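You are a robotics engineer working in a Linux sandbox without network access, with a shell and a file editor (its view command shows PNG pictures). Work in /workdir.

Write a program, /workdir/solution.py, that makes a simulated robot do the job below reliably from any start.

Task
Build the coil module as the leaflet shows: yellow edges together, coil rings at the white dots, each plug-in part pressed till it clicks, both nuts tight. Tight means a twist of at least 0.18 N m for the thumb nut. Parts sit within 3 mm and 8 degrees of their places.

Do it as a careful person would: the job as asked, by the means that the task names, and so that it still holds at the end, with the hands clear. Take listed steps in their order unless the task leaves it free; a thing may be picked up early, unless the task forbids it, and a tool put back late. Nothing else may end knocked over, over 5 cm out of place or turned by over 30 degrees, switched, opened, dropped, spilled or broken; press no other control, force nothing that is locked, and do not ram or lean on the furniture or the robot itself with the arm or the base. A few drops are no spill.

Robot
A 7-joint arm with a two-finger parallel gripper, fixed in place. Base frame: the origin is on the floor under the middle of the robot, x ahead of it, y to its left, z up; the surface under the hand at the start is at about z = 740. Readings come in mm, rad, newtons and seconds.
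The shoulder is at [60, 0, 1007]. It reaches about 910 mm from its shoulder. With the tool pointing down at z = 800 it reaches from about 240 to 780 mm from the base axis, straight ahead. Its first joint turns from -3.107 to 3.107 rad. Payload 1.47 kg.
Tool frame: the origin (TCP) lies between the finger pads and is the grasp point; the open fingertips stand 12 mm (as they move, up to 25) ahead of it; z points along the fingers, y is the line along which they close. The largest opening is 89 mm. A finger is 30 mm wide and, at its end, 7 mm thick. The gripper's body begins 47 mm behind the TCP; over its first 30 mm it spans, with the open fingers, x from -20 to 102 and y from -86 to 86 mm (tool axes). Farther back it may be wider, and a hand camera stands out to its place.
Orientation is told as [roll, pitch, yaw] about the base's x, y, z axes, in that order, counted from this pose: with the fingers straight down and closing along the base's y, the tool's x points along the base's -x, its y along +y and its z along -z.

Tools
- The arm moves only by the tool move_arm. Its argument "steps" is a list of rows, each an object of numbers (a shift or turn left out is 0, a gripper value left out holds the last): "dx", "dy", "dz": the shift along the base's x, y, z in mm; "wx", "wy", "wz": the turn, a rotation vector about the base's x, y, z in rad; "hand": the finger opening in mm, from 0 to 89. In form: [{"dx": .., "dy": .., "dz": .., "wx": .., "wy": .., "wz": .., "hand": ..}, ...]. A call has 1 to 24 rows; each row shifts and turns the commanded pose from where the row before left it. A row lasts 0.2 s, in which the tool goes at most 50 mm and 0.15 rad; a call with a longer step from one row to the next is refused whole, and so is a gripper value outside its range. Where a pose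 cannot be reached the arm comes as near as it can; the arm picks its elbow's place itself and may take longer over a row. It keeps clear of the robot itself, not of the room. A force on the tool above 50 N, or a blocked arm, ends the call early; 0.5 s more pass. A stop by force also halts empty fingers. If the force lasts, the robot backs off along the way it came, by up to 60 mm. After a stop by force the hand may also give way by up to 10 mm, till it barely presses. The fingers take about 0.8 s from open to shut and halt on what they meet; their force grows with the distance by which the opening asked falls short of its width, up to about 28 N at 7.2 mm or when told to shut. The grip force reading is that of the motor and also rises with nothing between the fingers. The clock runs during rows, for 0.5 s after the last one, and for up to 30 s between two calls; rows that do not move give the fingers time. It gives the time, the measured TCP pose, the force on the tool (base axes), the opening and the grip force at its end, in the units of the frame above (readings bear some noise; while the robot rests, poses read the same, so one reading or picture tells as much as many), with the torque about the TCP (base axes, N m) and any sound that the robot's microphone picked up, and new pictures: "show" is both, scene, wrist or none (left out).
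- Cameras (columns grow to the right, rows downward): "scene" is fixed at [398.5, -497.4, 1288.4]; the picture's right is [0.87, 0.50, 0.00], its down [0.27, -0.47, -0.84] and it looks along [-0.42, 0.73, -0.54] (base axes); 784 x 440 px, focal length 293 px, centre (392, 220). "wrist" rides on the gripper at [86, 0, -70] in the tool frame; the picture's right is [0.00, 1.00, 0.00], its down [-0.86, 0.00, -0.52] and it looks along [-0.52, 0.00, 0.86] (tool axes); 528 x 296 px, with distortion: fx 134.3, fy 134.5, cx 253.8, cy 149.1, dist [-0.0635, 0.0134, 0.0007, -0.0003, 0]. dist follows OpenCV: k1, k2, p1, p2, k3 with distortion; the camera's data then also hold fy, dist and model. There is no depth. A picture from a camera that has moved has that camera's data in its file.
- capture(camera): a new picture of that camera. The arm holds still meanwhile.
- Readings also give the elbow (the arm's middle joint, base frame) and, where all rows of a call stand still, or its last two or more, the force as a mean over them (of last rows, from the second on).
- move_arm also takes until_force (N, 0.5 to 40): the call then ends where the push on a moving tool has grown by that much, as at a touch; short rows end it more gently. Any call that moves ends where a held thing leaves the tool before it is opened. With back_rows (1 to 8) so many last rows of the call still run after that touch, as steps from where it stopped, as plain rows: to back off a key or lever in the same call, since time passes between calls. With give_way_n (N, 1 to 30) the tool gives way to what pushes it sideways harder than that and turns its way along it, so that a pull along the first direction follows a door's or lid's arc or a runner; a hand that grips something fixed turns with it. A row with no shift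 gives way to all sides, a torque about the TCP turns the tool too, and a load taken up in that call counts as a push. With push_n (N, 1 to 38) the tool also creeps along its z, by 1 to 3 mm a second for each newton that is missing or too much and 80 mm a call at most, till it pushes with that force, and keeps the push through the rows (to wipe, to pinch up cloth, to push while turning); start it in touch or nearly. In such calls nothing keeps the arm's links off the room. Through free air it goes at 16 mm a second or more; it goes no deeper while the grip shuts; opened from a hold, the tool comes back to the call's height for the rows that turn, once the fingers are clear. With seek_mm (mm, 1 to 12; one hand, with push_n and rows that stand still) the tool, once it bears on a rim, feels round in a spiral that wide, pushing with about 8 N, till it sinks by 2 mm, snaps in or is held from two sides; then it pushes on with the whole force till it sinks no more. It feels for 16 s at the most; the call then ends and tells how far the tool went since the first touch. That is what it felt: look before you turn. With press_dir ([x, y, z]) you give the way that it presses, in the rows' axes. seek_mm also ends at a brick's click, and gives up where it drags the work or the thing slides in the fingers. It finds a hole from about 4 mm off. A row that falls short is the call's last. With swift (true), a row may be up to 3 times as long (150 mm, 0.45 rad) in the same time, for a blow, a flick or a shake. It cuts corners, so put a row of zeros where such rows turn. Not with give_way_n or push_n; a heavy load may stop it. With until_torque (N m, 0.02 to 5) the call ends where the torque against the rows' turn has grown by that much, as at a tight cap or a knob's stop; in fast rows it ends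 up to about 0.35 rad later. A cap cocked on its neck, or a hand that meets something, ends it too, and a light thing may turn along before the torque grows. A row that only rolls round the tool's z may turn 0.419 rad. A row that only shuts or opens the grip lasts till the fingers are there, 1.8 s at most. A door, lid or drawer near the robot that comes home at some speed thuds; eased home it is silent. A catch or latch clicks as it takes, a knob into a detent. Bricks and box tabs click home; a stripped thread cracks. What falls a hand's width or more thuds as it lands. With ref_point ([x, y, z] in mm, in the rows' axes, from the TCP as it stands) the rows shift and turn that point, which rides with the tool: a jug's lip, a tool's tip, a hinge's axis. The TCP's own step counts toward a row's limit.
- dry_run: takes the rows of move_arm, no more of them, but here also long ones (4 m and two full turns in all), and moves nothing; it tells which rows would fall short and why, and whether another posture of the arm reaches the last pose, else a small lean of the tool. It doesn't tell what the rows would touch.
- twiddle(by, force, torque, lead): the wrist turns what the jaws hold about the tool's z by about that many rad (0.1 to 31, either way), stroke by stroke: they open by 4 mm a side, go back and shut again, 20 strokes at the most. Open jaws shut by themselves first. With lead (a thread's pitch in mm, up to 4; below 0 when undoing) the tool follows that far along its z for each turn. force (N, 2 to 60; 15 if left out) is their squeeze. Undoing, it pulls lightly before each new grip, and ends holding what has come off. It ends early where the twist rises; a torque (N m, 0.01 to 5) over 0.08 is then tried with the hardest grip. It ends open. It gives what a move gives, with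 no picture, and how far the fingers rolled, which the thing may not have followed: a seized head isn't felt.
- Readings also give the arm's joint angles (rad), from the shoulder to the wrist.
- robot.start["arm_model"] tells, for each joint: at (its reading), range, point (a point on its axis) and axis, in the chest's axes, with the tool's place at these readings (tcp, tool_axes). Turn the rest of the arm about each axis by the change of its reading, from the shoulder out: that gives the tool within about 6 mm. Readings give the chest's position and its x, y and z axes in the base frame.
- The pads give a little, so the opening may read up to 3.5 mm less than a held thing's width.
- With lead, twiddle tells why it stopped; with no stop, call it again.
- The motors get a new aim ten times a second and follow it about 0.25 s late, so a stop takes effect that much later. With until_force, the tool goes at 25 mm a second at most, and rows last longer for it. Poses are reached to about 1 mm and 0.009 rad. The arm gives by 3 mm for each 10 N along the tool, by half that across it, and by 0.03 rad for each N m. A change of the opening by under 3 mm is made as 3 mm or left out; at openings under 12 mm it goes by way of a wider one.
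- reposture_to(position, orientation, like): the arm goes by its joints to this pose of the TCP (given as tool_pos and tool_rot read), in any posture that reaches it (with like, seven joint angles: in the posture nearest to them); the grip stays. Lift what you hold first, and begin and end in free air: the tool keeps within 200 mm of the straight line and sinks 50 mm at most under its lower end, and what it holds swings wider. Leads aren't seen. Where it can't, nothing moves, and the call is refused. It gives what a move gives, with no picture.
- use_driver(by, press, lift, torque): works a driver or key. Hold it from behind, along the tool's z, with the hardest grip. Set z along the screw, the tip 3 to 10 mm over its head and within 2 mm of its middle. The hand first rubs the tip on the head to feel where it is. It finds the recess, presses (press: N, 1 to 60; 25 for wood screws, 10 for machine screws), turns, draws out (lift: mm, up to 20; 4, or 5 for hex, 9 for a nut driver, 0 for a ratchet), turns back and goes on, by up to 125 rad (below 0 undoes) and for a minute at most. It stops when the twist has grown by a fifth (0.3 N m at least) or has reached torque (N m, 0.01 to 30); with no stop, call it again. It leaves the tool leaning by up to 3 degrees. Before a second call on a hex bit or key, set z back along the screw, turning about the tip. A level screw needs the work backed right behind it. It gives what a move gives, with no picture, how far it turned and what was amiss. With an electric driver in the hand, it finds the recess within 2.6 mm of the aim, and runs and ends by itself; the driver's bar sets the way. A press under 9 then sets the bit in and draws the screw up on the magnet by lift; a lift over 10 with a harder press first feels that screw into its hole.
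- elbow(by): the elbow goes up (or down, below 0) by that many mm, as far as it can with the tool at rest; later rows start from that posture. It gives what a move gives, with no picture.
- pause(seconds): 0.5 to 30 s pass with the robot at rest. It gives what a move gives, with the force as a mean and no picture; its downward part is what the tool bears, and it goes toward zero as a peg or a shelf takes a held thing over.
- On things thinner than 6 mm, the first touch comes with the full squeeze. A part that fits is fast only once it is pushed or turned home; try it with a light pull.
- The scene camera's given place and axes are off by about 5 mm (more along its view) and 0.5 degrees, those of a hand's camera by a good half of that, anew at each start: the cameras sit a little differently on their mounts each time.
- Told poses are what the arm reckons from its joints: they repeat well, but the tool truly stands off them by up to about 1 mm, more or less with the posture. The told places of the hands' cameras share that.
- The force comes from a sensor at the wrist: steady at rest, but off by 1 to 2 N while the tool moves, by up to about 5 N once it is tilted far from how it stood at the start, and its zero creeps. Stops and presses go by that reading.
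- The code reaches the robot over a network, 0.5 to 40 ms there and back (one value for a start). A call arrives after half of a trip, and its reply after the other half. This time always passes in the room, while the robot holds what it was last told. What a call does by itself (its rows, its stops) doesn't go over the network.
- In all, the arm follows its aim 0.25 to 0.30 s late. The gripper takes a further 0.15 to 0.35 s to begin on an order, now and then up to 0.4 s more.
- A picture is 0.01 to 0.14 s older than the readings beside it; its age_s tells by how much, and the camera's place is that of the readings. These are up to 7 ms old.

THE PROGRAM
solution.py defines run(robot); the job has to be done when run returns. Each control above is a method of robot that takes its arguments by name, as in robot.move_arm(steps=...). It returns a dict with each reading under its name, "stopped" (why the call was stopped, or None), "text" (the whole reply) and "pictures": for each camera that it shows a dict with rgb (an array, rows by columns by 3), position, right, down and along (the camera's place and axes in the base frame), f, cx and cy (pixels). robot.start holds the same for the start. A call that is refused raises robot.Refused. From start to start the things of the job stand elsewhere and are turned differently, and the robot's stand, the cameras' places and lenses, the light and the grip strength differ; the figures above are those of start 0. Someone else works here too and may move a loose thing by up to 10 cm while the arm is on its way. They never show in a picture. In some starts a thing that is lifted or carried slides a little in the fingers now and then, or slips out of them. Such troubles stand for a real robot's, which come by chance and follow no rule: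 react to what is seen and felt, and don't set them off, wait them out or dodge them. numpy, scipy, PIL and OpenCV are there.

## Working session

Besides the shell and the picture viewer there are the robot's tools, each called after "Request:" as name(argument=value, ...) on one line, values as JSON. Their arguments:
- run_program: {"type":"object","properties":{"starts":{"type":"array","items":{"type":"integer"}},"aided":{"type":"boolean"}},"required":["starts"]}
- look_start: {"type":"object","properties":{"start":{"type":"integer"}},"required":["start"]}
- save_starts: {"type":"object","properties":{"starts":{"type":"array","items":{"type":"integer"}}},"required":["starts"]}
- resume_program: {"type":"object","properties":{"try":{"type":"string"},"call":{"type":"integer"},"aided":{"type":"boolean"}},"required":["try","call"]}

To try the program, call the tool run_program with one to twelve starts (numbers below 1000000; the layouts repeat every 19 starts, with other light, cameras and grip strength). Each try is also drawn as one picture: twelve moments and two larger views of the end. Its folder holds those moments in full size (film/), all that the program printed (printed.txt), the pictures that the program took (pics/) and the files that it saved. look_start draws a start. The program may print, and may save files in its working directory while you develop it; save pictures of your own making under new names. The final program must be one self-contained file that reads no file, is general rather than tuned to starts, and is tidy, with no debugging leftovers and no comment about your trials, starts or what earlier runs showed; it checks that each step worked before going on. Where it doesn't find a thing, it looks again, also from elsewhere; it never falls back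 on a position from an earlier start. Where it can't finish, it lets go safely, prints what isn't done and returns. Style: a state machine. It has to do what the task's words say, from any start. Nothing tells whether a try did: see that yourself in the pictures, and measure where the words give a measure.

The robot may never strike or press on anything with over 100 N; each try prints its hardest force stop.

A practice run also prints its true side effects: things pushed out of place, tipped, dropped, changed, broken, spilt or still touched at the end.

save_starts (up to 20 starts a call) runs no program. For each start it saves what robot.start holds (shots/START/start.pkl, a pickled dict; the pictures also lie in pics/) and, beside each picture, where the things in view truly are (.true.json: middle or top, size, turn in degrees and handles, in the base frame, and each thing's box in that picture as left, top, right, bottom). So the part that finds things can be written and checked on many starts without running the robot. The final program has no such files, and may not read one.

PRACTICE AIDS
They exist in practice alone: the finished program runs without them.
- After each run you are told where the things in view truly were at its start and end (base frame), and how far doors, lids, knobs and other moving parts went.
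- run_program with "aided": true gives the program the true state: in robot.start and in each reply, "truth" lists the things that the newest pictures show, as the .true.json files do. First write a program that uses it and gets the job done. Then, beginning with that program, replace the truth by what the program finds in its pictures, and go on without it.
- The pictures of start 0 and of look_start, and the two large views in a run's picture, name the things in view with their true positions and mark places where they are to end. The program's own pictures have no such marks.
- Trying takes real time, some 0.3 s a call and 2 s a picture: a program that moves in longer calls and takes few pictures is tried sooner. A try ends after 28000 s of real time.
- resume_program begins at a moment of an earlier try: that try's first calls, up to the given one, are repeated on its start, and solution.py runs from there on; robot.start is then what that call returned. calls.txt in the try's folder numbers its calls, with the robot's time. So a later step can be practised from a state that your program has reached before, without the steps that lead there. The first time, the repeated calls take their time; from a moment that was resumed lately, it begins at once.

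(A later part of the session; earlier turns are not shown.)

Request:
run_program(starts=[35,36,37,39])

```text
start 35: the program ran to its end; ended at 2392 s after 1145 calls; force stops 1, the hardest at 50 N; side effects: none; picture: runs/034_start35/film.png
truly, at the start (base frame, mm): module chassis middle [479.0, 510.0, 796.0], turned -41.0 degrees; circuit board middle [254.0, 805.0, 776.0], turned -147.0 degrees; spacer sleeve middle [226.0, 458.0, 788.0], turned -24.0 degrees; spacer sleeve middle [390.0, 384.0, 788.0], turned -24.0 degrees; guard cover middle [682.0, 286.0, 772.0], turned -45.0 degrees; plug-in coil middle [-25.0, 613.0, 752.0], turned 173.0 degrees; plug-in coil middle [85.0, 560.0, 759.0], turned 110.0 degrees; plug-in coil middle [69.0, 486.0, 747.0], turned 16.0 degrees; plug-in coil middle [178.0, 410.0, 747.0], turned 134.0 degrees; plug-in coil middle [26.0, 675.0, 783.0], turned -40.0 degrees; plug-in coil middle [73.0, 635.0, 783.0], turned -40.0 degrees; plug-in coil middle [120.0, 595.0, 783.0], turned -40.0 degrees; plug-in coil middle [185.0, 567.0, 756.0], turned -19.0 degrees; capacitor middle [721.0, 378.0, 749.0], turned 45.0 degrees; capacitor middle [378.0, 231.0, 749.0], turned 125.0 degrees; relay middle [691.0, 104.0, 746.0], turned 157.0 degrees
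truly, at the end (base frame, mm): module chassis middle [479.0, 510.0, 796.0], turned -41.0 degrees; circuit board middle [479.0, 511.0, 776.0], turned -41.0 degrees; spacer sleeve middle [572.0, 429.0, 799.0], turned 28.0 degrees; spacer sleeve middle [385.0, 593.0, 799.0], turned 100.0 degrees; guard cover middle [480.0, 510.0, 850.0], turned -41.0 degrees; plug-in coil middle [386.0, 526.0, 795.0], turned -41.0 degrees; plug-in coil middle [408.0, 552.0, 795.0], turned -42.0 degrees; plug-in coil middle [453.0, 603.0, 795.0], turned -41.0 degrees; plug-in coil middle [431.0, 577.0, 795.0], turned -41.0 degrees; plug-in coil middle [506.0, 420.0, 795.0], turned -41.0 degrees; plug-in coil middle [529.0, 446.0, 795.0], turned -42.0 degrees; plug-in coil middle [551.0, 471.0, 795.0], turned -42.0 degrees; plug-in coil middle [574.0, 497.0, 795.0], turned -42.0 degrees; capacitor middle [456.0, 534.0, 781.0], turned -44.0 degrees; capacitor middle [505.0, 491.0, 781.0], turned -25.0 degrees; relay middle [494.0, 567.0, 779.0], turned 139.0 degrees
pick: the coil is not as it was seen
The coil module is built.

start 36: the program ran to its end; ended at 2452 s after 1161 calls; force stops 0; side effects: none; picture: runs/034_start36/film.png
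truly, at the start (base frame, mm): module chassis middle [493.0, 414.0, 796.0], turned -42.0 degrees; circuit board middle [274.0, 750.0, 776.0], turned 159.0 degrees; spacer sleeve middle [297.0, 318.0, 788.0], turned -45.0 degrees; spacer sleeve middle [424.0, 191.0, 788.0], turned -45.0 degrees; guard cover middle [732.0, 130.0, 772.0], turned -43.0 degrees; plug-in coil middle [75.0, 538.0, 783.0], turned -51.0 degrees; plug-in coil middle [86.0, 440.0, 747.0], turned -174.0 degrees; plug-in coil middle [154.0, 442.0, 783.0], turned -51.0 degrees; plug-in coil middle [159.0, 343.0, 747.0], turned -45.0 degrees; plug-in coil middle [112.0, 568.0, 783.0], turned -51.0 degrees; plug-in coil middle [152.0, 520.0, 783.0], turned -51.0 degrees; plug-in coil middle [191.0, 472.0, 783.0], turned -51.0 degrees; plug-in coil middle [260.0, 377.0, 749.0], turned -86.0 degrees; capacitor middle [393.0, 300.0, 749.0], turned -174.0 degrees; capacitor middle [548.0, -15.0, 749.0], turned 69.0 degrees; relay middle [692.0, -71.0, 746.0], turned -171.0 degrees
truly, at the end (base frame, mm): module chassis middle [493.0, 413.0, 796.0], turned -42.0 degrees; circuit board middle [493.0, 413.0, 776.0], turned -42.0 degrees; spacer sleeve middle [585.0, 331.0, 799.0], turned 26.0 degrees; spacer sleeve middle [401.0, 497.0, 799.0], turned -36.0 degrees; guard cover middle [493.0, 413.0, 850.0], turned -42.0 degrees; plug-in coil middle [565.0, 373.0, 795.0], turned -42.0 degrees; plug-in coil middle [446.0, 480.0, 795.0], turned -42.0 degrees; plug-in coil middle [400.0, 430.0, 795.0], turned -42.0 degrees; plug-in coil middle [469.0, 505.0, 795.0], turned -42.0 degrees; plug-in coil middle [519.0, 323.0, 795.0], turned -42.0 degrees; plug-in coil middle [542.0, 348.0, 795.0], turned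 -42.0 degrees; plug-in coil middle [588.0, 399.0, 795.0], turned -43.0 degrees; plug-in coil middle [424.0, 455.0, 795.0], turned -41.0 degrees; capacitor middle [519.0, 393.0, 782.0], turned -21.0 degrees; capacitor middle [470.0, 437.0, 781.0], turned -8.0 degrees; relay middle [547.0, 435.0, 779.0], turned -42.0 degrees
pick: the coil is not as it was seen
The coil module is built.

start 37: the program ran to its end; ended at 2506 s after 1211 calls; force stops 0; side effects: none; picture: runs/034_start37/film.png
truly, at the start (base frame, mm): module chassis middle [405.0, 432.0, 796.0], turned -45.0 degrees; circuit board middle [216.0, 732.0, 776.0], turned -44.0 degrees; spacer sleeve middle [210.0, 422.0, 788.0], turned -45.0 degrees; spacer sleeve middle [337.0, 294.0, 788.0], turned -45.0 degrees; guard cover middle [668.0, 246.0, 772.0], turned -41.0 degrees; plug-in coil middle [-56.0, 533.0, 742.0], turned -39.0 degrees; plug-in coil middle [31.0, 562.0, 783.0], turned -22.0 degrees; plug-in coil middle [56.0, 492.0, 752.0], turned 131.0 degrees; plug-in coil middle [120.0, 476.0, 747.0], turned 48.0 degrees; plug-in coil middle [-85.0, 643.0, 747.0], turned -88.0 degrees; plug-in coil middle [50.0, 606.0, 783.0], turned -22.0 degrees; plug-in coil middle [107.0, 583.0, 783.0], turned -22.0 degrees; plug-in coil middle [164.0, 559.0, 783.0], turned -22.0 degrees; capacitor middle [366.0, 255.0, 749.0], turned 149.0 degrees; capacitor middle [317.0, 208.0, 749.0], turned 108.0 degrees; relay middle [386.0, 187.0, 753.0], turned -144.0 degrees
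truly, at the end (base frame, mm): module chassis middle [405.0, 431.0, 796.0], turned -45.0 degrees; circuit board middle [405.0, 431.0, 776.0], turned -45.0 degrees; spacer sleeve middle [493.0, 343.0, 799.0], turned 60.0 degrees; spacer sleeve middle [317.0, 519.0, 799.0], turned -6.0 degrees; guard cover middle [405.0, 431.0, 850.0], turned -45.0 degrees; plug-in coil middle [386.0, 524.0, 795.0], turned -46.0 degrees; plug-in coil middle [474.0, 386.0, 795.0], turned -46.0 degrees; plug-in coil middle [337.0, 476.0, 795.0], turned -46.0 degrees; plug-in coil middle [362.0, 500.0, 795.0], turned -45.0 degrees; plug-in coil middle [313.0, 453.0, 795.0], turned -45.0 degrees; plug-in coil middle [426.0, 339.0, 795.0], turned -46.0 degrees; plug-in coil middle [498.0, 410.0, 795.0], turned -46.0 degrees; plug-in coil middle [450.0, 363.0, 795.0], turned -46.0 degrees; capacitor middle [430.0, 409.0, 781.0], turned -32.0 degrees; capacitor middle [383.0, 456.0, 781.0], turned -36.0 degrees; relay middle [460.0, 449.0, 779.0], turned -46.0 degrees
pick: the coil is not as it was seen
the coil is not where it was
pick: the capacitor is not as it was seen
the capacitor is not where it was
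The coil module is built.

start 39: the program ran to its end; ended at 2441 s after 1190 calls; force stops 0; side effects: none; picture: runs/034_start39/film.png
truly, at the start (base frame, mm): module chassis middle [371.0, 488.0, 796.0], turned -45.0 degrees; circuit board middle [166.0, 732.0, 776.0], turned -45.0 degrees; spacer sleeve middle [172.0, 443.0, 788.0], turned -45.0 degrees; spacer sleeve middle [300.0, 317.0, 788.0], turned -45.0 degrees; guard cover middle [608.0, 265.0, 772.0], turned -43.0 degrees; plug-in coil middle [-91.0, 610.0, 747.0], turned 146.0 degrees; plug-in coil middle [20.0, 594.0, 783.0], turned -45.0 degrees; plug-in coil middle [-9.0, 526.0, 747.0], turned -48.0 degrees; plug-in coil middle [64.0, 492.0, 753.0], turned 51.0 degrees; plug-in coil middle [10.0, 672.0, 783.0], turned -45.0 degrees; plug-in coil middle [85.0, 660.0, 752.0], turned -43.0 degrees; plug-in coil middle [98.0, 584.0, 783.0], turned -45.0 degrees; plug-in coil middle [142.0, 540.0, 783.0], turned -45.0 degrees; capacitor middle [509.0, 78.0, 749.0], turned 175.0 degrees; capacitor middle [373.0, 150.0, 749.0], turned -27.0 degrees; relay middle [648.0, 419.0, 746.0], turned -180.0 degrees
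truly, at the end (base frame, mm): module chassis middle [370.0, 486.0, 796.0], turned -46.0 degrees; circuit board middle [370.0, 486.0, 776.0], turned -46.0 degrees; spacer sleeve middle [457.0, 398.0, 799.0], turned 28.0 degrees; spacer sleeve middle [284.0, 575.0, 799.0], turned -27.0 degrees; guard cover middle [370.0, 486.0, 850.0], turned -46.0 degrees; plug-in coil middle [351.0, 580.0, 795.0], turned -46.0 degrees; plug-in coil middle [439.0, 442.0, 795.0], turned -46.0 degrees; plug-in coil middle [327.0, 557.0, 795.0], turned -45.0 degrees; plug-in coil middle [304.0, 532.0, 795.0], turned -46.0 degrees; plug-in coil middle [390.0, 394.0, 795.0], turned -46.0 degrees; plug-in coil middle [278.0, 509.0, 795.0], turned -45.0 degrees; plug-in coil middle [463.0, 465.0, 795.0], turned -46.0 degrees; plug-in coil middle [414.0, 418.0, 795.0], turned -46.0 degrees; capacitor middle [395.0, 464.0, 782.0], turned -40.0 degrees; capacitor middle [349.0, 511.0, 781.0], turned -47.0 degrees; relay middle [426.0, 503.0, 780.0], turned -46.0 degrees
carry: the way was blocked: stopped in row 3: the held thing left the tool; the commanded pose is now the measured one
carry: the arm met something as it changed its posture
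The coil module is built.
```

```bash
cd /workdir; ls runs/034_start35/film | tr '\n' ' '; python - <<'EOF'
import cv2,numpy as np,glob
rows=[]
for s in (35,36,37,39):
    fs=sorted(glob.glob('runs/034_start%d/pics/*_wrist.png'%s),key=lambda f:int(f.split('/')[-1].split('_')[0]))
    f=cv2.imread('runs/034_start%d/film.png'%s)[620:980]
    im=np.hstack([f,cv2.resize(cv2.imread(fs[-1]),(642,360))]);cv2.putText(im,str(s),(5,25),0,.9,(0,255,255),2);rows.append(im)
cv2.imwrite('/tmp/m.png',np.vstack(rows))
EOF
for s in 35 36 37 39; do grep -n twiddle runs/034_start$s/calls.txt | cut -d: -f2 | tr '\n' ';'; echo; done; grep -v "move_arm$\|capture$\|reposture_to$\|twiddle$" runs/034_start35/calls.txt | head; cat runs/034_start35/printed.txt
```

```text
00_0s.png 01_49s.png 02_133s.png 03_220s.png 04_359s.png 05_560s.png 06_774s.png 07_1009s.png 08_1249s.png 09_1538s.png 10_1914s.png 11_2392s.png 1071 2015.4 s twiddle;1072 2076.6 s twiddle;1073 2112.8 s twiddle;1138 2290.9 s twiddle;1139 2353.0 s twiddle;1141 2388.6 s twiddle;
1120 2137.4 s twiddle;1121 2200.4 s twiddle;1123 2236.3 s twiddle;1155 2353.6 s twiddle;1156 2415.6 s twiddle;1157 2449.2 s twiddle;
1171 2189.1 s twiddle;1172 2251.4 s twiddle;1173 2285.8 s twiddle;1205 2406.6 s twiddle;1206 2468.1 s twiddle;1207 2502.8 s twiddle;
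1140 2095.0 s twiddle;1141 2155.4 s twiddle;1142 2191.3 s twiddle;1178 2327.0 s twiddle;1179 2389.5 s twiddle;1180 2422.9 s twiddle;
pick: the coil is not as it was seen
The coil module is built.
```

View /tmp/m.png

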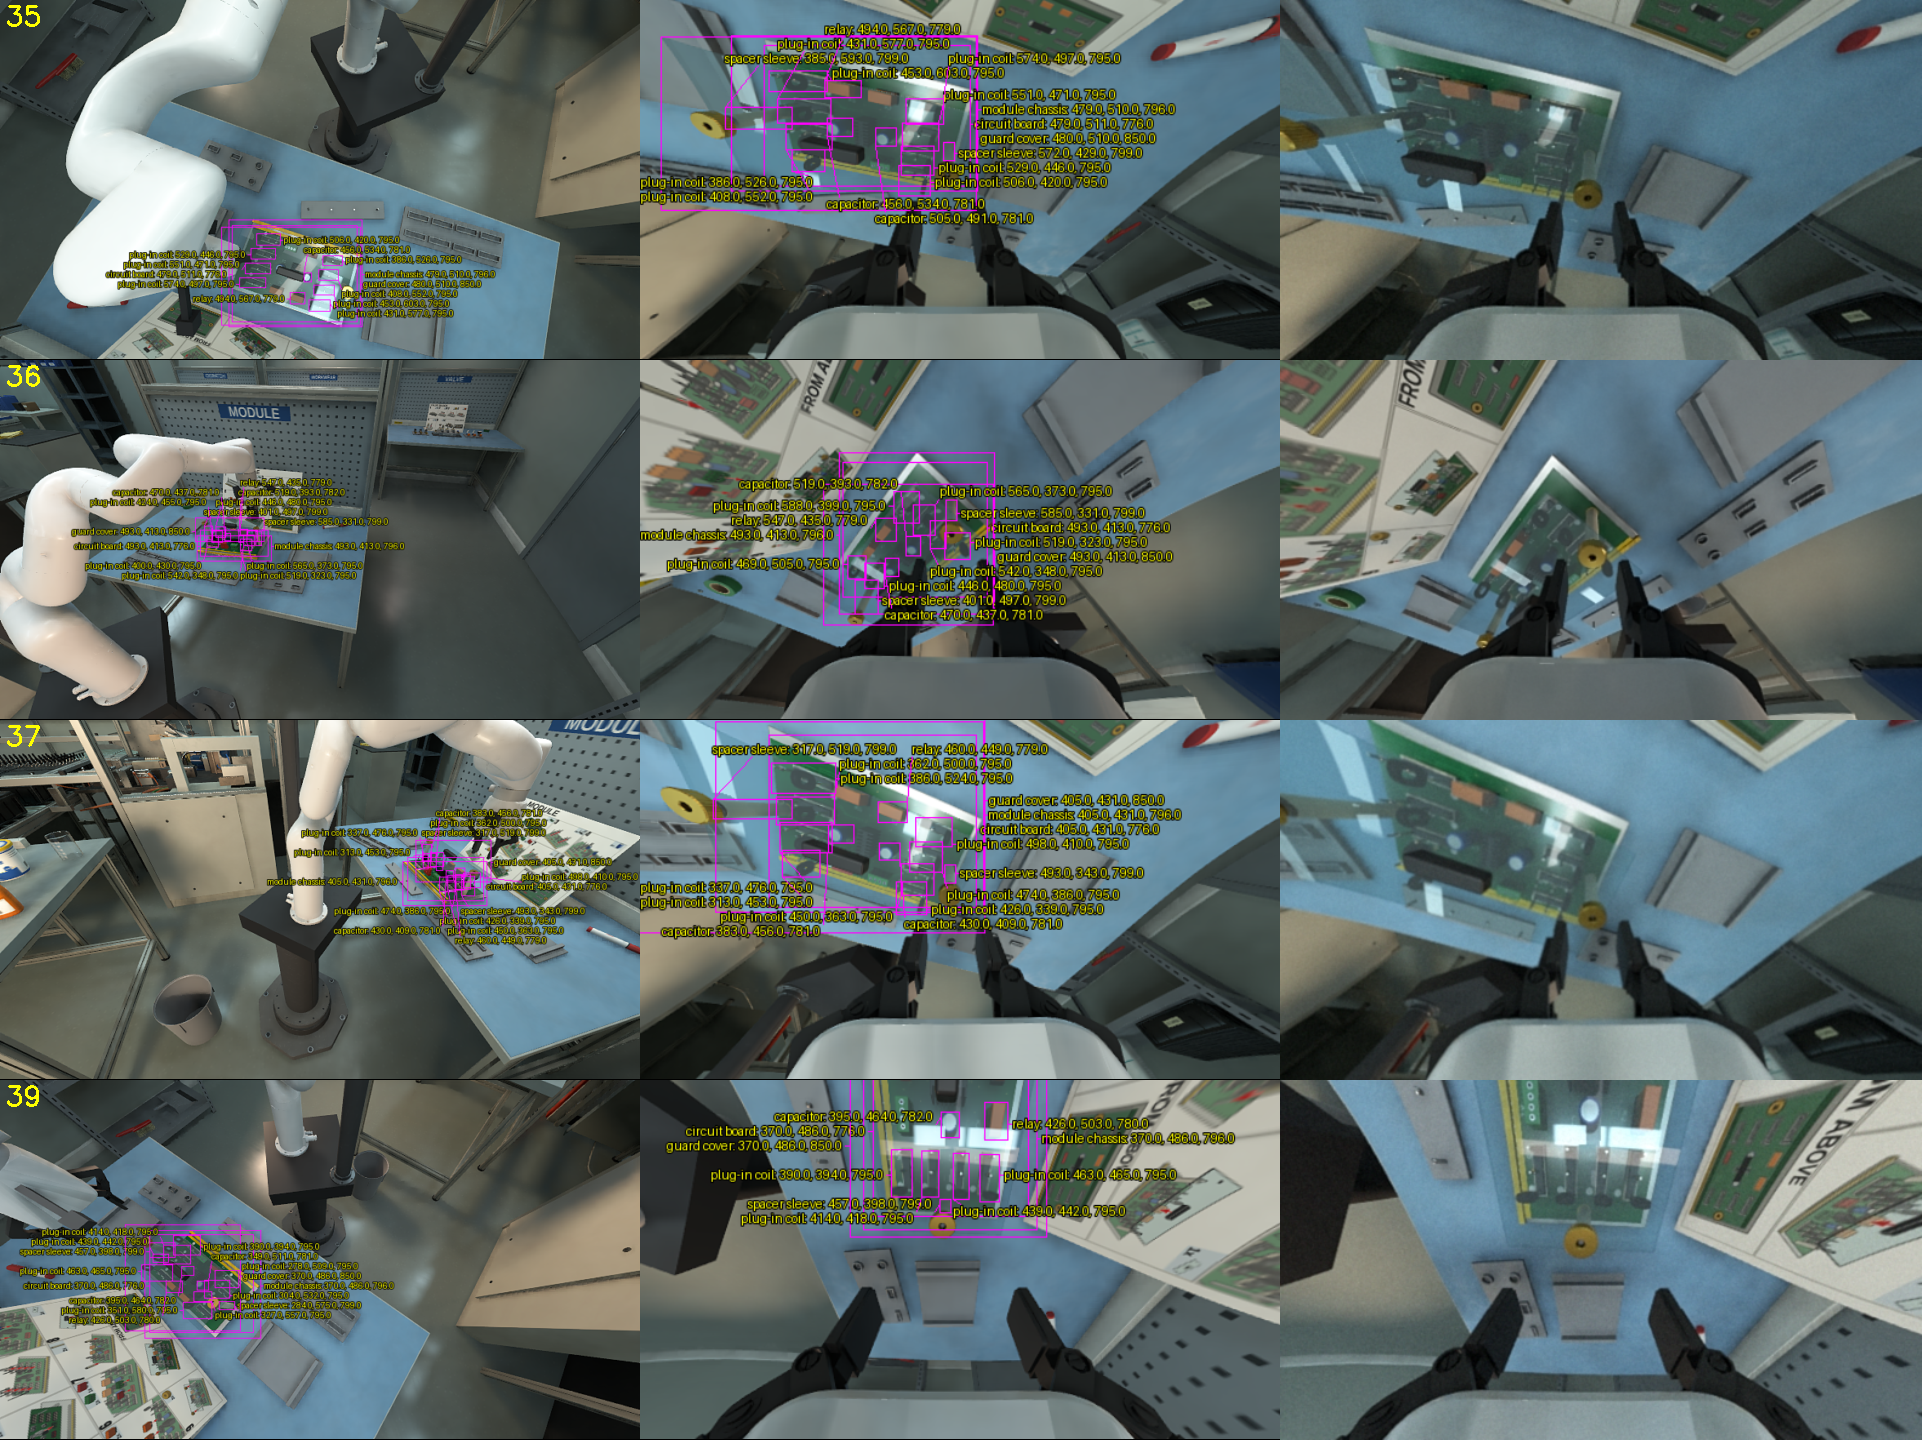

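Request:
run_program(starts=[38,53,62,44])

```text
start 38: the program ran to its end; ended at 2132 s after 1019 calls; force stops 0; side effects: none; picture: runs/035_start38/film.png
truly, at the start (base frame, mm): module chassis middle [455.0, 424.0, 796.0], turned -43.0 degrees; circuit board middle [259.0, 731.0, 773.0], turned -123.0 degrees; spacer sleeve middle [283.0, 321.0, 788.0], turned -44.0 degrees; spacer sleeve middle [412.0, 196.0, 788.0], turned -44.0 degrees; guard cover middle [758.0, 196.0, 772.0], turned 135.0 degrees; plug-in coil middle [-46.0, 587.0, 747.0], turned 23.0 degrees; plug-in coil middle [-10.0, 512.0, 747.0], turned -159.0 degrees; plug-in coil middle [105.0, 485.0, 783.0], turned -47.0 degrees; plug-in coil middle [118.0, 404.0, 751.0], turned -46.0 degrees; plug-in coil middle [55.0, 608.0, 783.0], turned -47.0 degrees; plug-in coil middle [97.0, 563.0, 783.0], turned -47.0 degrees; plug-in coil middle [140.0, 518.0, 783.0], turned -47.0 degrees; plug-in coil middle [208.0, 477.0, 754.0], turned -39.0 degrees; capacitor middle [684.0, 81.0, 749.0], turned -162.0 degrees; capacitor middle [595.0, 7.0, 749.0], turned 176.0 degrees; relay middle [365.0, 333.0, 746.0], turned -49.0 degrees
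truly, at the end (base frame, mm): module chassis middle [455.0, 424.0, 796.0], turned -43.0 degrees; circuit board middle [455.0, 424.0, 776.0], turned -44.0 degrees; spacer sleeve middle [365.0, 509.0, 799.0], turned -62.0 degrees; spacer sleeve middle [545.0, 339.0, 799.0], turned 37.0 degrees; guard cover middle [455.0, 424.0, 850.0], turned 136.0 degrees; plug-in coil middle [386.0, 467.0, 795.0], turned -43.0 degrees; plug-in coil middle [409.0, 492.0, 795.0], turned -44.0 degrees; plug-in coil middle [502.0, 357.0, 795.0], turned -44.0 degrees; plug-in coil middle [433.0, 516.0, 795.0], turned -43.0 degrees; plug-in coil middle [478.0, 332.0, 795.0], turned -44.0 degrees; plug-in coil middle [549.0, 406.0, 795.0], turned -44.0 degrees; plug-in coil middle [526.0, 381.0, 795.0], turned -44.0 degrees; plug-in coil middle [362.0, 442.0, 795.0], turned -43.0 degrees; capacitor middle [432.0, 448.0, 782.0], turned -47.0 degrees; capacitor middle [480.0, 402.0, 782.0], turned -51.0 degrees; relay middle [509.0, 444.0, 779.0], turned -44.0 degrees
The coil module is built.

start 53: the program ran to its end; ended at 2501 s after 1211 calls; force stops 0; side effects: none; picture: runs/035_start53/film.png
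truly, at the start (base frame, mm): module chassis middle [301.0, 491.0, 796.0], turned -45.0 degrees; circuit board middle [143.0, 800.0, 770.0], turned 36.0 degrees; spacer sleeve middle [115.0, 428.0, 788.0], turned -45.0 degrees; spacer sleeve middle [241.0, 300.0, 788.0], turned -45.0 degrees; guard cover middle [587.0, 271.0, 772.0], turned -47.0 degrees; plug-in coil middle [-151.0, 630.0, 754.0], turned 112.0 degrees; plug-in coil middle [-86.0, 524.0, 746.0], turned 88.0 degrees; plug-in coil middle [-30.0, 484.0, 747.0], turned 65.0 degrees; plug-in coil middle [-5.0, 446.0, 747.0], turned -121.0 degrees; plug-in coil middle [-117.0, 728.0, 747.0], turned -99.0 degrees; plug-in coil middle [-13.0, 658.0, 747.0], turned -2.0 degrees; plug-in coil middle [9.0, 587.0, 783.0], turned -39.0 degrees; plug-in coil middle [57.0, 547.0, 783.0], turned -39.0 degrees; capacitor middle [294.0, 184.0, 749.0], turned 63.0 degrees; capacitor middle [271.0, 351.0, 749.0], turned 40.0 degrees; relay middle [410.0, 269.0, 746.0], turned 163.0 degrees
truly, at the end (base frame, mm): module chassis middle [300.0, 491.0, 796.0], turned -45.0 degrees; circuit board middle [300.0, 491.0, 776.0], turned -45.0 degrees; spacer sleeve middle [388.0, 402.0, 799.0], turned 32.0 degrees; guard cover middle [300.0, 490.0, 850.0], turned -45.0 degrees; plug-in coil middle [369.0, 446.0, 795.0], turned -46.0 degrees; plug-in coil middle [393.0, 471.0, 795.0], turned -45.0 degrees; plug-in coil middle [209.0, 512.0, 795.0], turned -45.0 degrees; plug-in coil middle [232.0, 536.0, 795.0], turned -45.0 degrees; plug-in coil middle [256.0, 560.0, 795.0], turned -45.0 degrees; plug-in coil middle [281.0, 584.0, 795.0], turned -46.0 degrees; plug-in coil middle [321.0, 399.0, 795.0], turned -45.0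 degrees; plug-in coil middle [345.0, 423.0, 795.0], turned -45.0 degrees; capacitor middle [278.0, 516.0, 782.0], turned -35.0 degrees; capacitor middle [325.0, 469.0, 781.0], turned -28.0 degrees; relay middle [355.0, 509.0, 779.0], turned -45.0 degrees; relay middle [319.0, 546.0, 779.0], turned -45.0 degrees
pick: the coil is not as it was seen
pick: a pose is out of reach
pick: the nut is not as it was seen
The coil module is built.

start 62: the program ran to its end; ended at 2401 s after 1188 calls; force stops 0; side effects: none; picture: runs/035_start62/film.png
truly, at the start (base frame, mm): module chassis middle [405.0, 399.0, 796.0], turned -48.0 degrees; circuit board middle [156.0, 733.0, 776.0], turned -47.0 degrees; spacer sleeve middle [226.0, 318.0, 788.0], turned -45.0 degrees; spacer sleeve middle [354.0, 191.0, 788.0], turned -45.0 degrees; guard cover middle [723.0, 144.0, 772.0], turned 90.0 degrees; plug-in coil middle [-27.0, 500.0, 747.0], turned 164.0 degrees; plug-in coil middle [34.0, 448.0, 752.0], turned 105.0 degrees; plug-in coil middle [90.0, 469.0, 783.0], turned -43.0 degrees; plug-in coil middle [135.0, 426.0, 783.0], turned -43.0 degrees; plug-in coil middle [-15.0, 640.0, 752.0], turned -12.0 degrees; plug-in coil middle [146.0, 562.0, 751.0], turned 81.0 degrees; plug-in coil middle [123.0, 504.0, 783.0], turned -43.0 degrees; plug-in coil middle [200.0, 538.0, 750.0], turned 172.0 degrees; capacitor middle [418.0, 202.0, 749.0], turned -9.0 degrees; capacitor middle [350.0, 275.0, 749.0], turned 45.0 degrees; relay middle [569.0, -52.0, 746.0], turned 174.0 degrees
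truly, at the end (base frame, mm): module chassis middle [405.0, 399.0, 796.0], turned -48.0 degrees; circuit board middle [406.0, 399.0, 776.0], turned -48.0 degrees; spacer sleeve middle [489.0, 307.0, 799.0], turned 18.0 degrees; spacer sleeve middle [322.0, 491.0, 799.0], turned -49.0 degrees; guard cover middle [405.0, 399.0, 850.0], turned 132.0 degrees; plug-in coil middle [390.0, 493.0, 795.0], turned -48.0 degrees; plug-in coil middle [341.0, 448.0, 796.0], turned -47.0 degrees; plug-in coil middle [315.0, 425.0, 795.0], turned -47.0 degrees; plug-in coil middle [448.0, 329.0, 795.0], turned -48.0 degrees; plug-in coil middle [474.0, 352.0, 796.0], turned -48.0 degrees; plug-in coil middle [498.0, 375.0, 795.0], turned -48.0 degrees; plug-in coil middle [422.0, 307.0, 795.0], turned -48.0 degrees; plug-in coil middle [366.0, 471.0, 795.0], turned -48.0 degrees; capacitor middle [385.0, 425.0, 782.0], turned -35.0 degrees; capacitor middle [429.0, 376.0, 781.0], turned -28.0 degrees; relay middle [427.0, 454.0, 779.0], turned -47.0 degrees
carry: the way was blocked: stopped in row 5: the held thing left the tool; the commanded pose is now the measured one
the coil is not where it was
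pick: the fuse is not as it was seen
The coil module is built.

start 44: the program ran to its end; ended at 2590 s after 1281 calls; force stops 0; side effects: none; picture: runs/035_start44/film.png
truly, at the start (base frame, mm): module chassis middle [396.0, 467.0, 796.0], turned -46.0 degrees; circuit board middle [195.0, 794.0, 776.0], turned -174.0 degrees; spacer sleeve middle [235.0, 424.0, 788.0], turned -47.0 degrees; spacer sleeve middle [357.0, 291.0, 788.0], turned -47.0 degrees; guard cover middle [645.0, 256.0, 772.0], turned -44.0 degrees; plug-in coil middle [-28.0, 550.0, 747.0], turned 63.0 degrees; plug-in coil middle [73.0, 541.0, 783.0], turned -37.0 degrees; plug-in coil middle [111.0, 460.0, 749.0], turned -151.0 degrees; plug-in coil middle [-20.0, 684.0, 751.0], turned 54.0 degrees; plug-in coil middle [53.0, 617.0, 783.0], turned -37.0 degrees; plug-in coil middle [102.0, 579.0, 783.0], turned -37.0 degrees; plug-in coil middle [161.0, 520.0, 758.0], turned -139.0 degrees; capacitor middle [578.0, 174.0, 749.0], turned -102.0 degrees; capacitor middle [272.0, 243.0, 749.0], turned -10.0 degrees; relay middle [443.0, 74.0, 746.0], turned 13.0 degrees; relay middle [399.0, 245.0, 746.0], turned 31.0 degrees
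truly, at the end (base frame, mm): module chassis middle [396.0, 466.0, 796.0], turned -46.0 degrees; circuit board middle [396.0, 465.0, 776.0], turned -46.0 degrees; spacer sleeve middle [482.0, 377.0, 799.0], turned 27.0 degrees; spacer sleeve middle [310.0, 556.0, 799.0], turned -45.0 degrees; guard cover middle [396.0, 466.0, 850.0], turned -46.0 degrees; plug-in coil middle [353.0, 536.0, 795.0], turned -46.0 degrees; plug-in coil middle [378.0, 559.0, 795.0], turned -46.0 degrees; plug-in coil middle [464.0, 420.0, 795.0], turned -47.0 degrees; plug-in coil middle [489.0, 443.0, 796.0], turned -46.0 degrees; plug-in coil middle [329.0, 512.0, 795.0], turned -46.0 degrees; plug-in coil middle [440.0, 396.0, 795.0], turned -47.0 degrees; plug-in coil middle [415.0, 373.0, 795.0], turned -47.0 degrees; plug-in coil middle [304.0, 489.0, 795.0], turned -46.0 degrees; capacitor middle [420.0, 443.0, 782.0], turned -44.0 degrees; capacitor middle [375.0, 491.0, 781.0], turned -37.0 degrees; relay middle [415.0, 520.0, 779.0], turned -47.0 degrees
pick: the relay is not between the pads as it should be
the relay is not where it was
carry: the way was blocked: stopped in row 5: the held thing left the tool; the commanded pose is now the measured one
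The coil module is built.
```

```bash
cd /workdir; cmp solution.py old/final_034.py && echo same; ls -d runs/035*; for d in runs/035*; do echo $d; ls $d; tail -5 $d/printed.txt; done
```

```text
same
runs/035_start38
runs/035_start44
runs/035_start53
runs/035_start62
runs/035_start38
calls.txt
film
film.png
pics
printed.txt
solution.py
The coil module is built.
runs/035_start44
calls.txt
film
film.png
pics
printed.txt
solution.py
pick: the relay is not between the pads as it should be
the relay is not where it was
carry: the way was blocked: stopped in row 5: the held thing left the tool; the commanded pose is now the measured one
The coil module is built.
runs/035_start53
calls.txt
film
film.png
pics
printed.txt
solution.py
pick: the coil is not as it was seen
pick: a pose is out of reach
pick: the nut is not as it was seen
The coil module is built.
runs/035_start62
calls.txt
film
film.png
pics
printed.txt
solution.py
carry: the way was blocked: stopped in row 5: the held thing left the tool; the commanded pose is now the measured one
the coil is not where it was
pick: the fuse is not as it was seen
The coil module is built.
```

View /workdir/runs/035_start38/film.png

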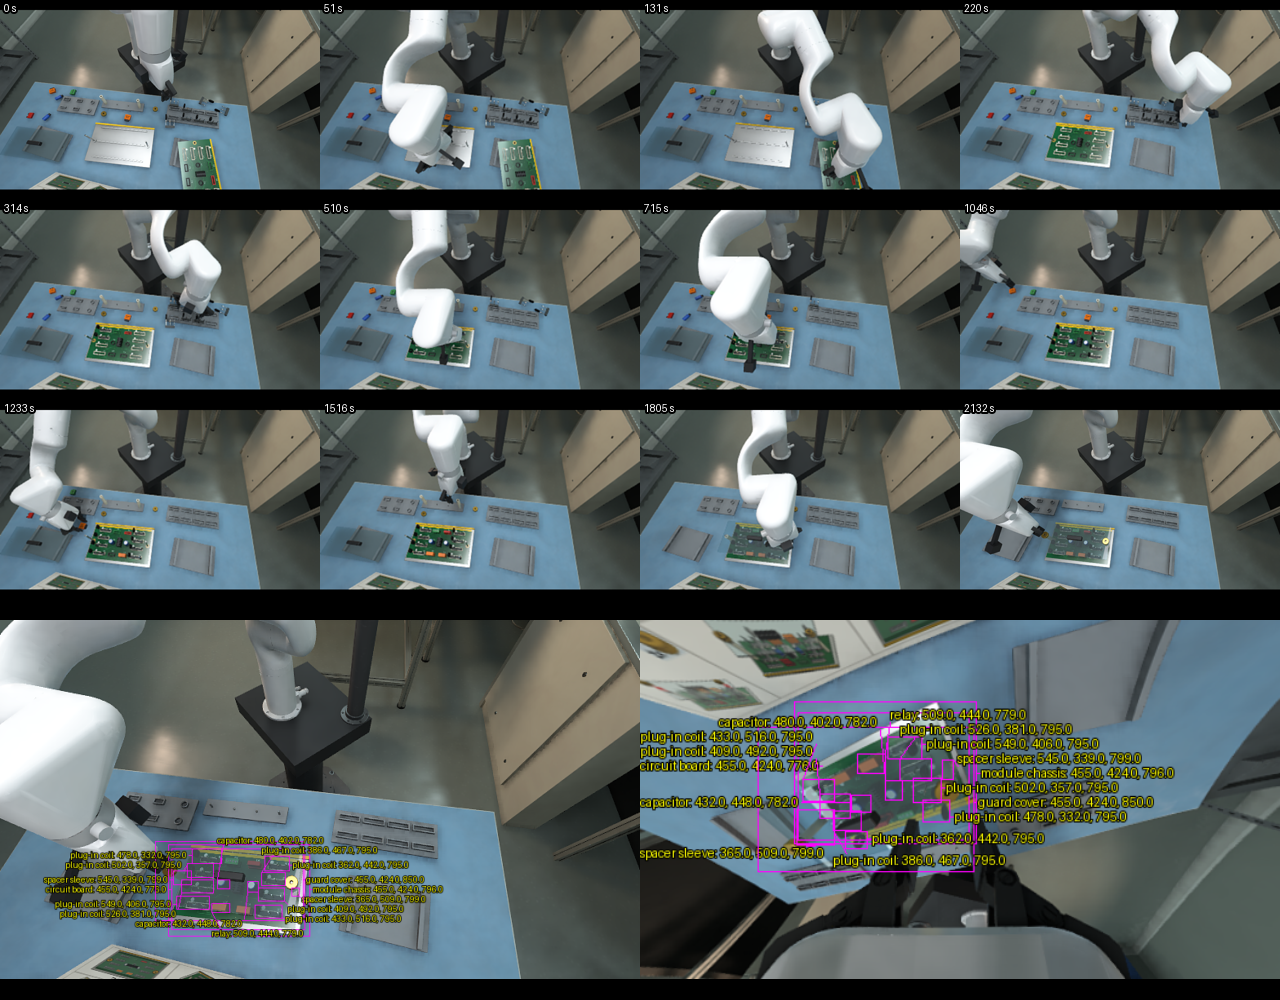

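View /workdir/runs/035_start53/film.png

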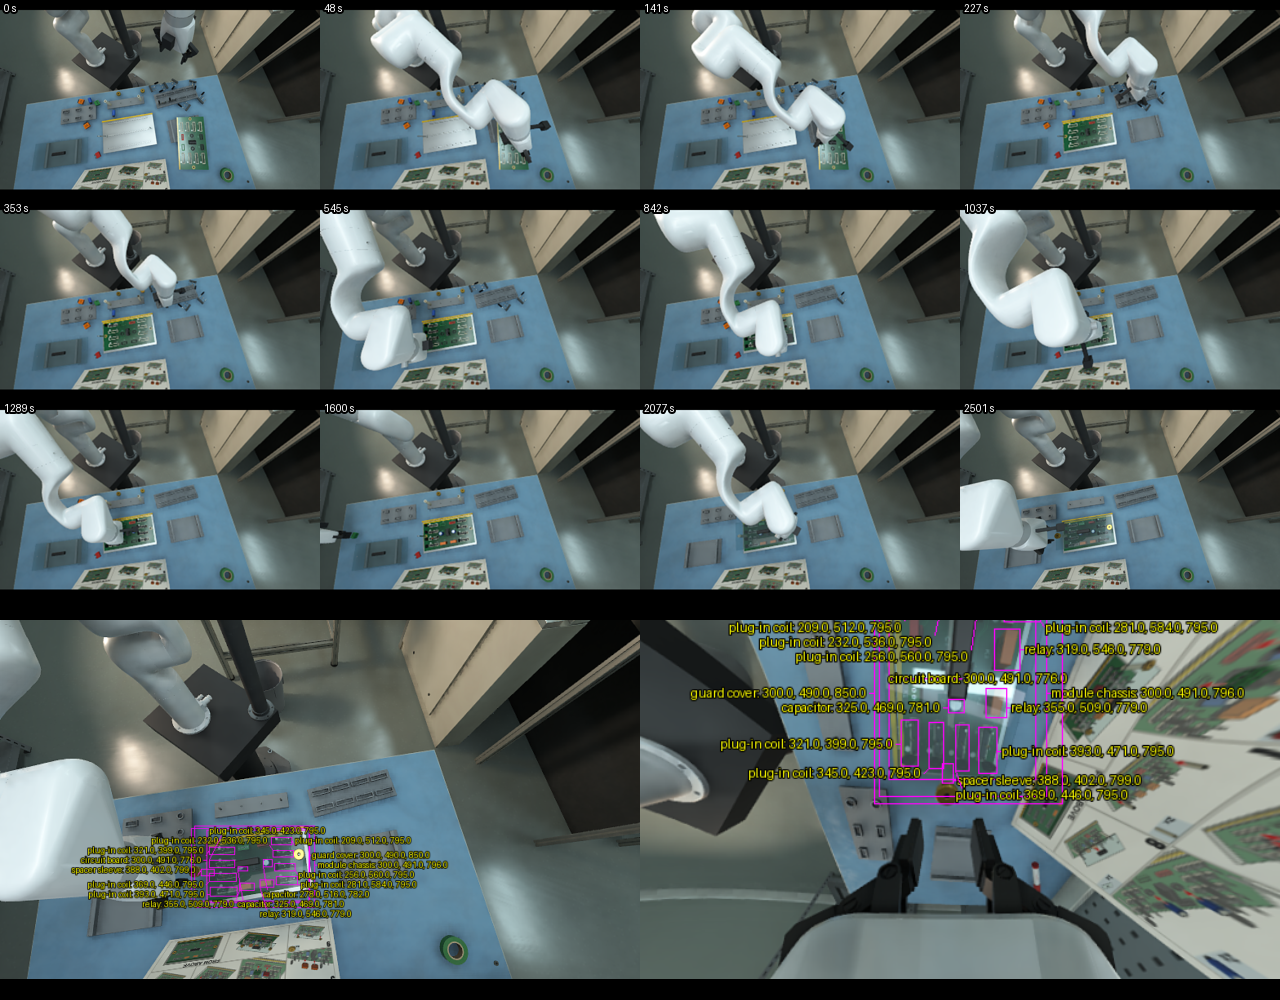

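View /workdir/runs/035_start62/film.png

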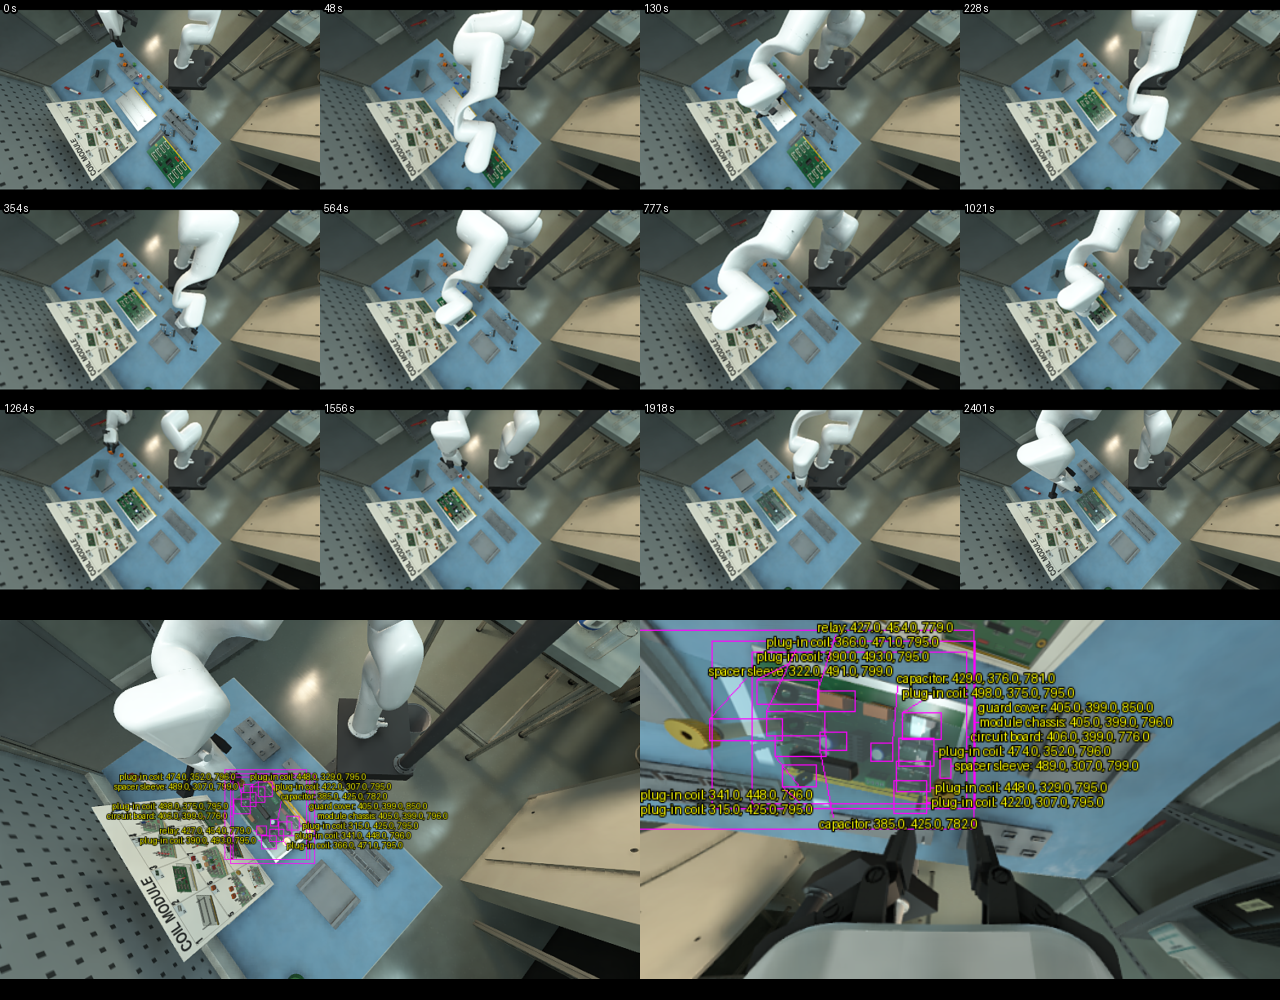

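View /workdir/runs/035_start44/film.png

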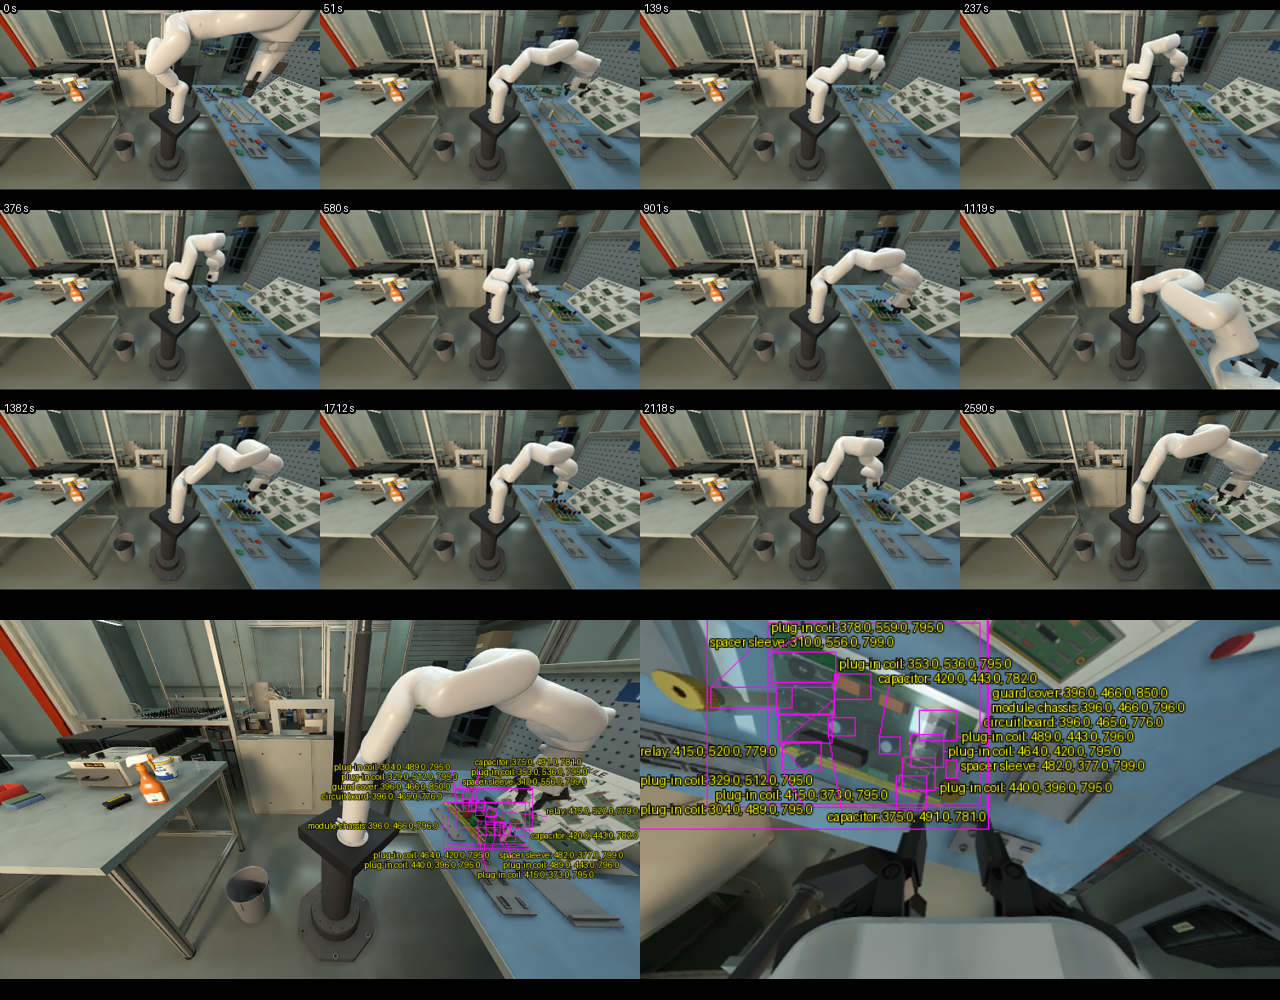

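```bash
cd /workdir; for d in runs/035*; do echo $d; grep -n -i twiddle $d/calls.txt | cut -c1-200; tail -2 $d/calls.txt | cut -c1-200; ls $d/film; done
```

```text
runs/035_start38
973:973 1804.5 s twiddle
974:974 1866.3 s twiddle
975:975 1901.2 s twiddle
1010:1010 2022.2 s twiddle
1011:1011 2084.2 s twiddle
1012:1012 2129.2 s twiddle
1015 2131.2 s capture
1016 2132.3 s move_arm
00_0s.png
01_51s.png
02_131s.png
03_220s.png
04_314s.png
05_510s.png
06_715s.png
07_1046s.png
08_1233s.png
09_1516s.png
10_1805s.png
11_2132s.png
runs/035_start44
1237:1237 2275.3 s twiddle
1238:1238 2337.4 s twiddle
1240:1240 2374.2 s twiddle
1274:1274 2490.5 s twiddle
1275:1275 2551.6 s twiddle
1277:1277 2586.5 s twiddle
1280 2588.4 s capture
1281 2589.7 s move_arm
00_0s.png
01_51s.png
02_139s.png
03_237s.png
04_376s.png
05_580s.png
06_901s.png
07_1119s.png
08_1382s.png
09_1712s.png
10_2118s.png
11_2590s.png
runs/035_start53
1146:1146 2077.0 s twiddle
1147:1147 2139.1 s twiddle
1149:1149 2174.9 s twiddle
1203:1203 2343.3 s twiddle
1204:1204 2406.1 s twiddle
1205:1205 2433.8 s twiddle
1207:1207 2497.5 s twiddle
1210 2499.4 s capture
1211 2500.6 s move_arm
00_0s.png
01_48s.png
02_141s.png
03_227s.png
04_353s.png
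05_545s.png
06_842s.png
07_1037s.png
08_1289s.png
09_1600s.png
10_2077s.png
11_2501s.png
runs/035_start62
1147:1147 2085.4 s twiddle
1148:1148 2147.7 s twiddle
1149:1149 2183.0 s twiddle
1179:1179 2302.7 s twiddle
1180:1180 2364.2 s twiddle
1181:1181 2398.3 s twiddle
1184 2400.1 s capture
1185 2401.2 s move_arm
00_0s.png
01_48s.png
02_130s.png
03_228s.png
04_354s.png
05_564s.png
06_777s.png
07_1021s.png
08_1264s.png
09_1556s.png
10_1918s.png
11_2401s.png
```

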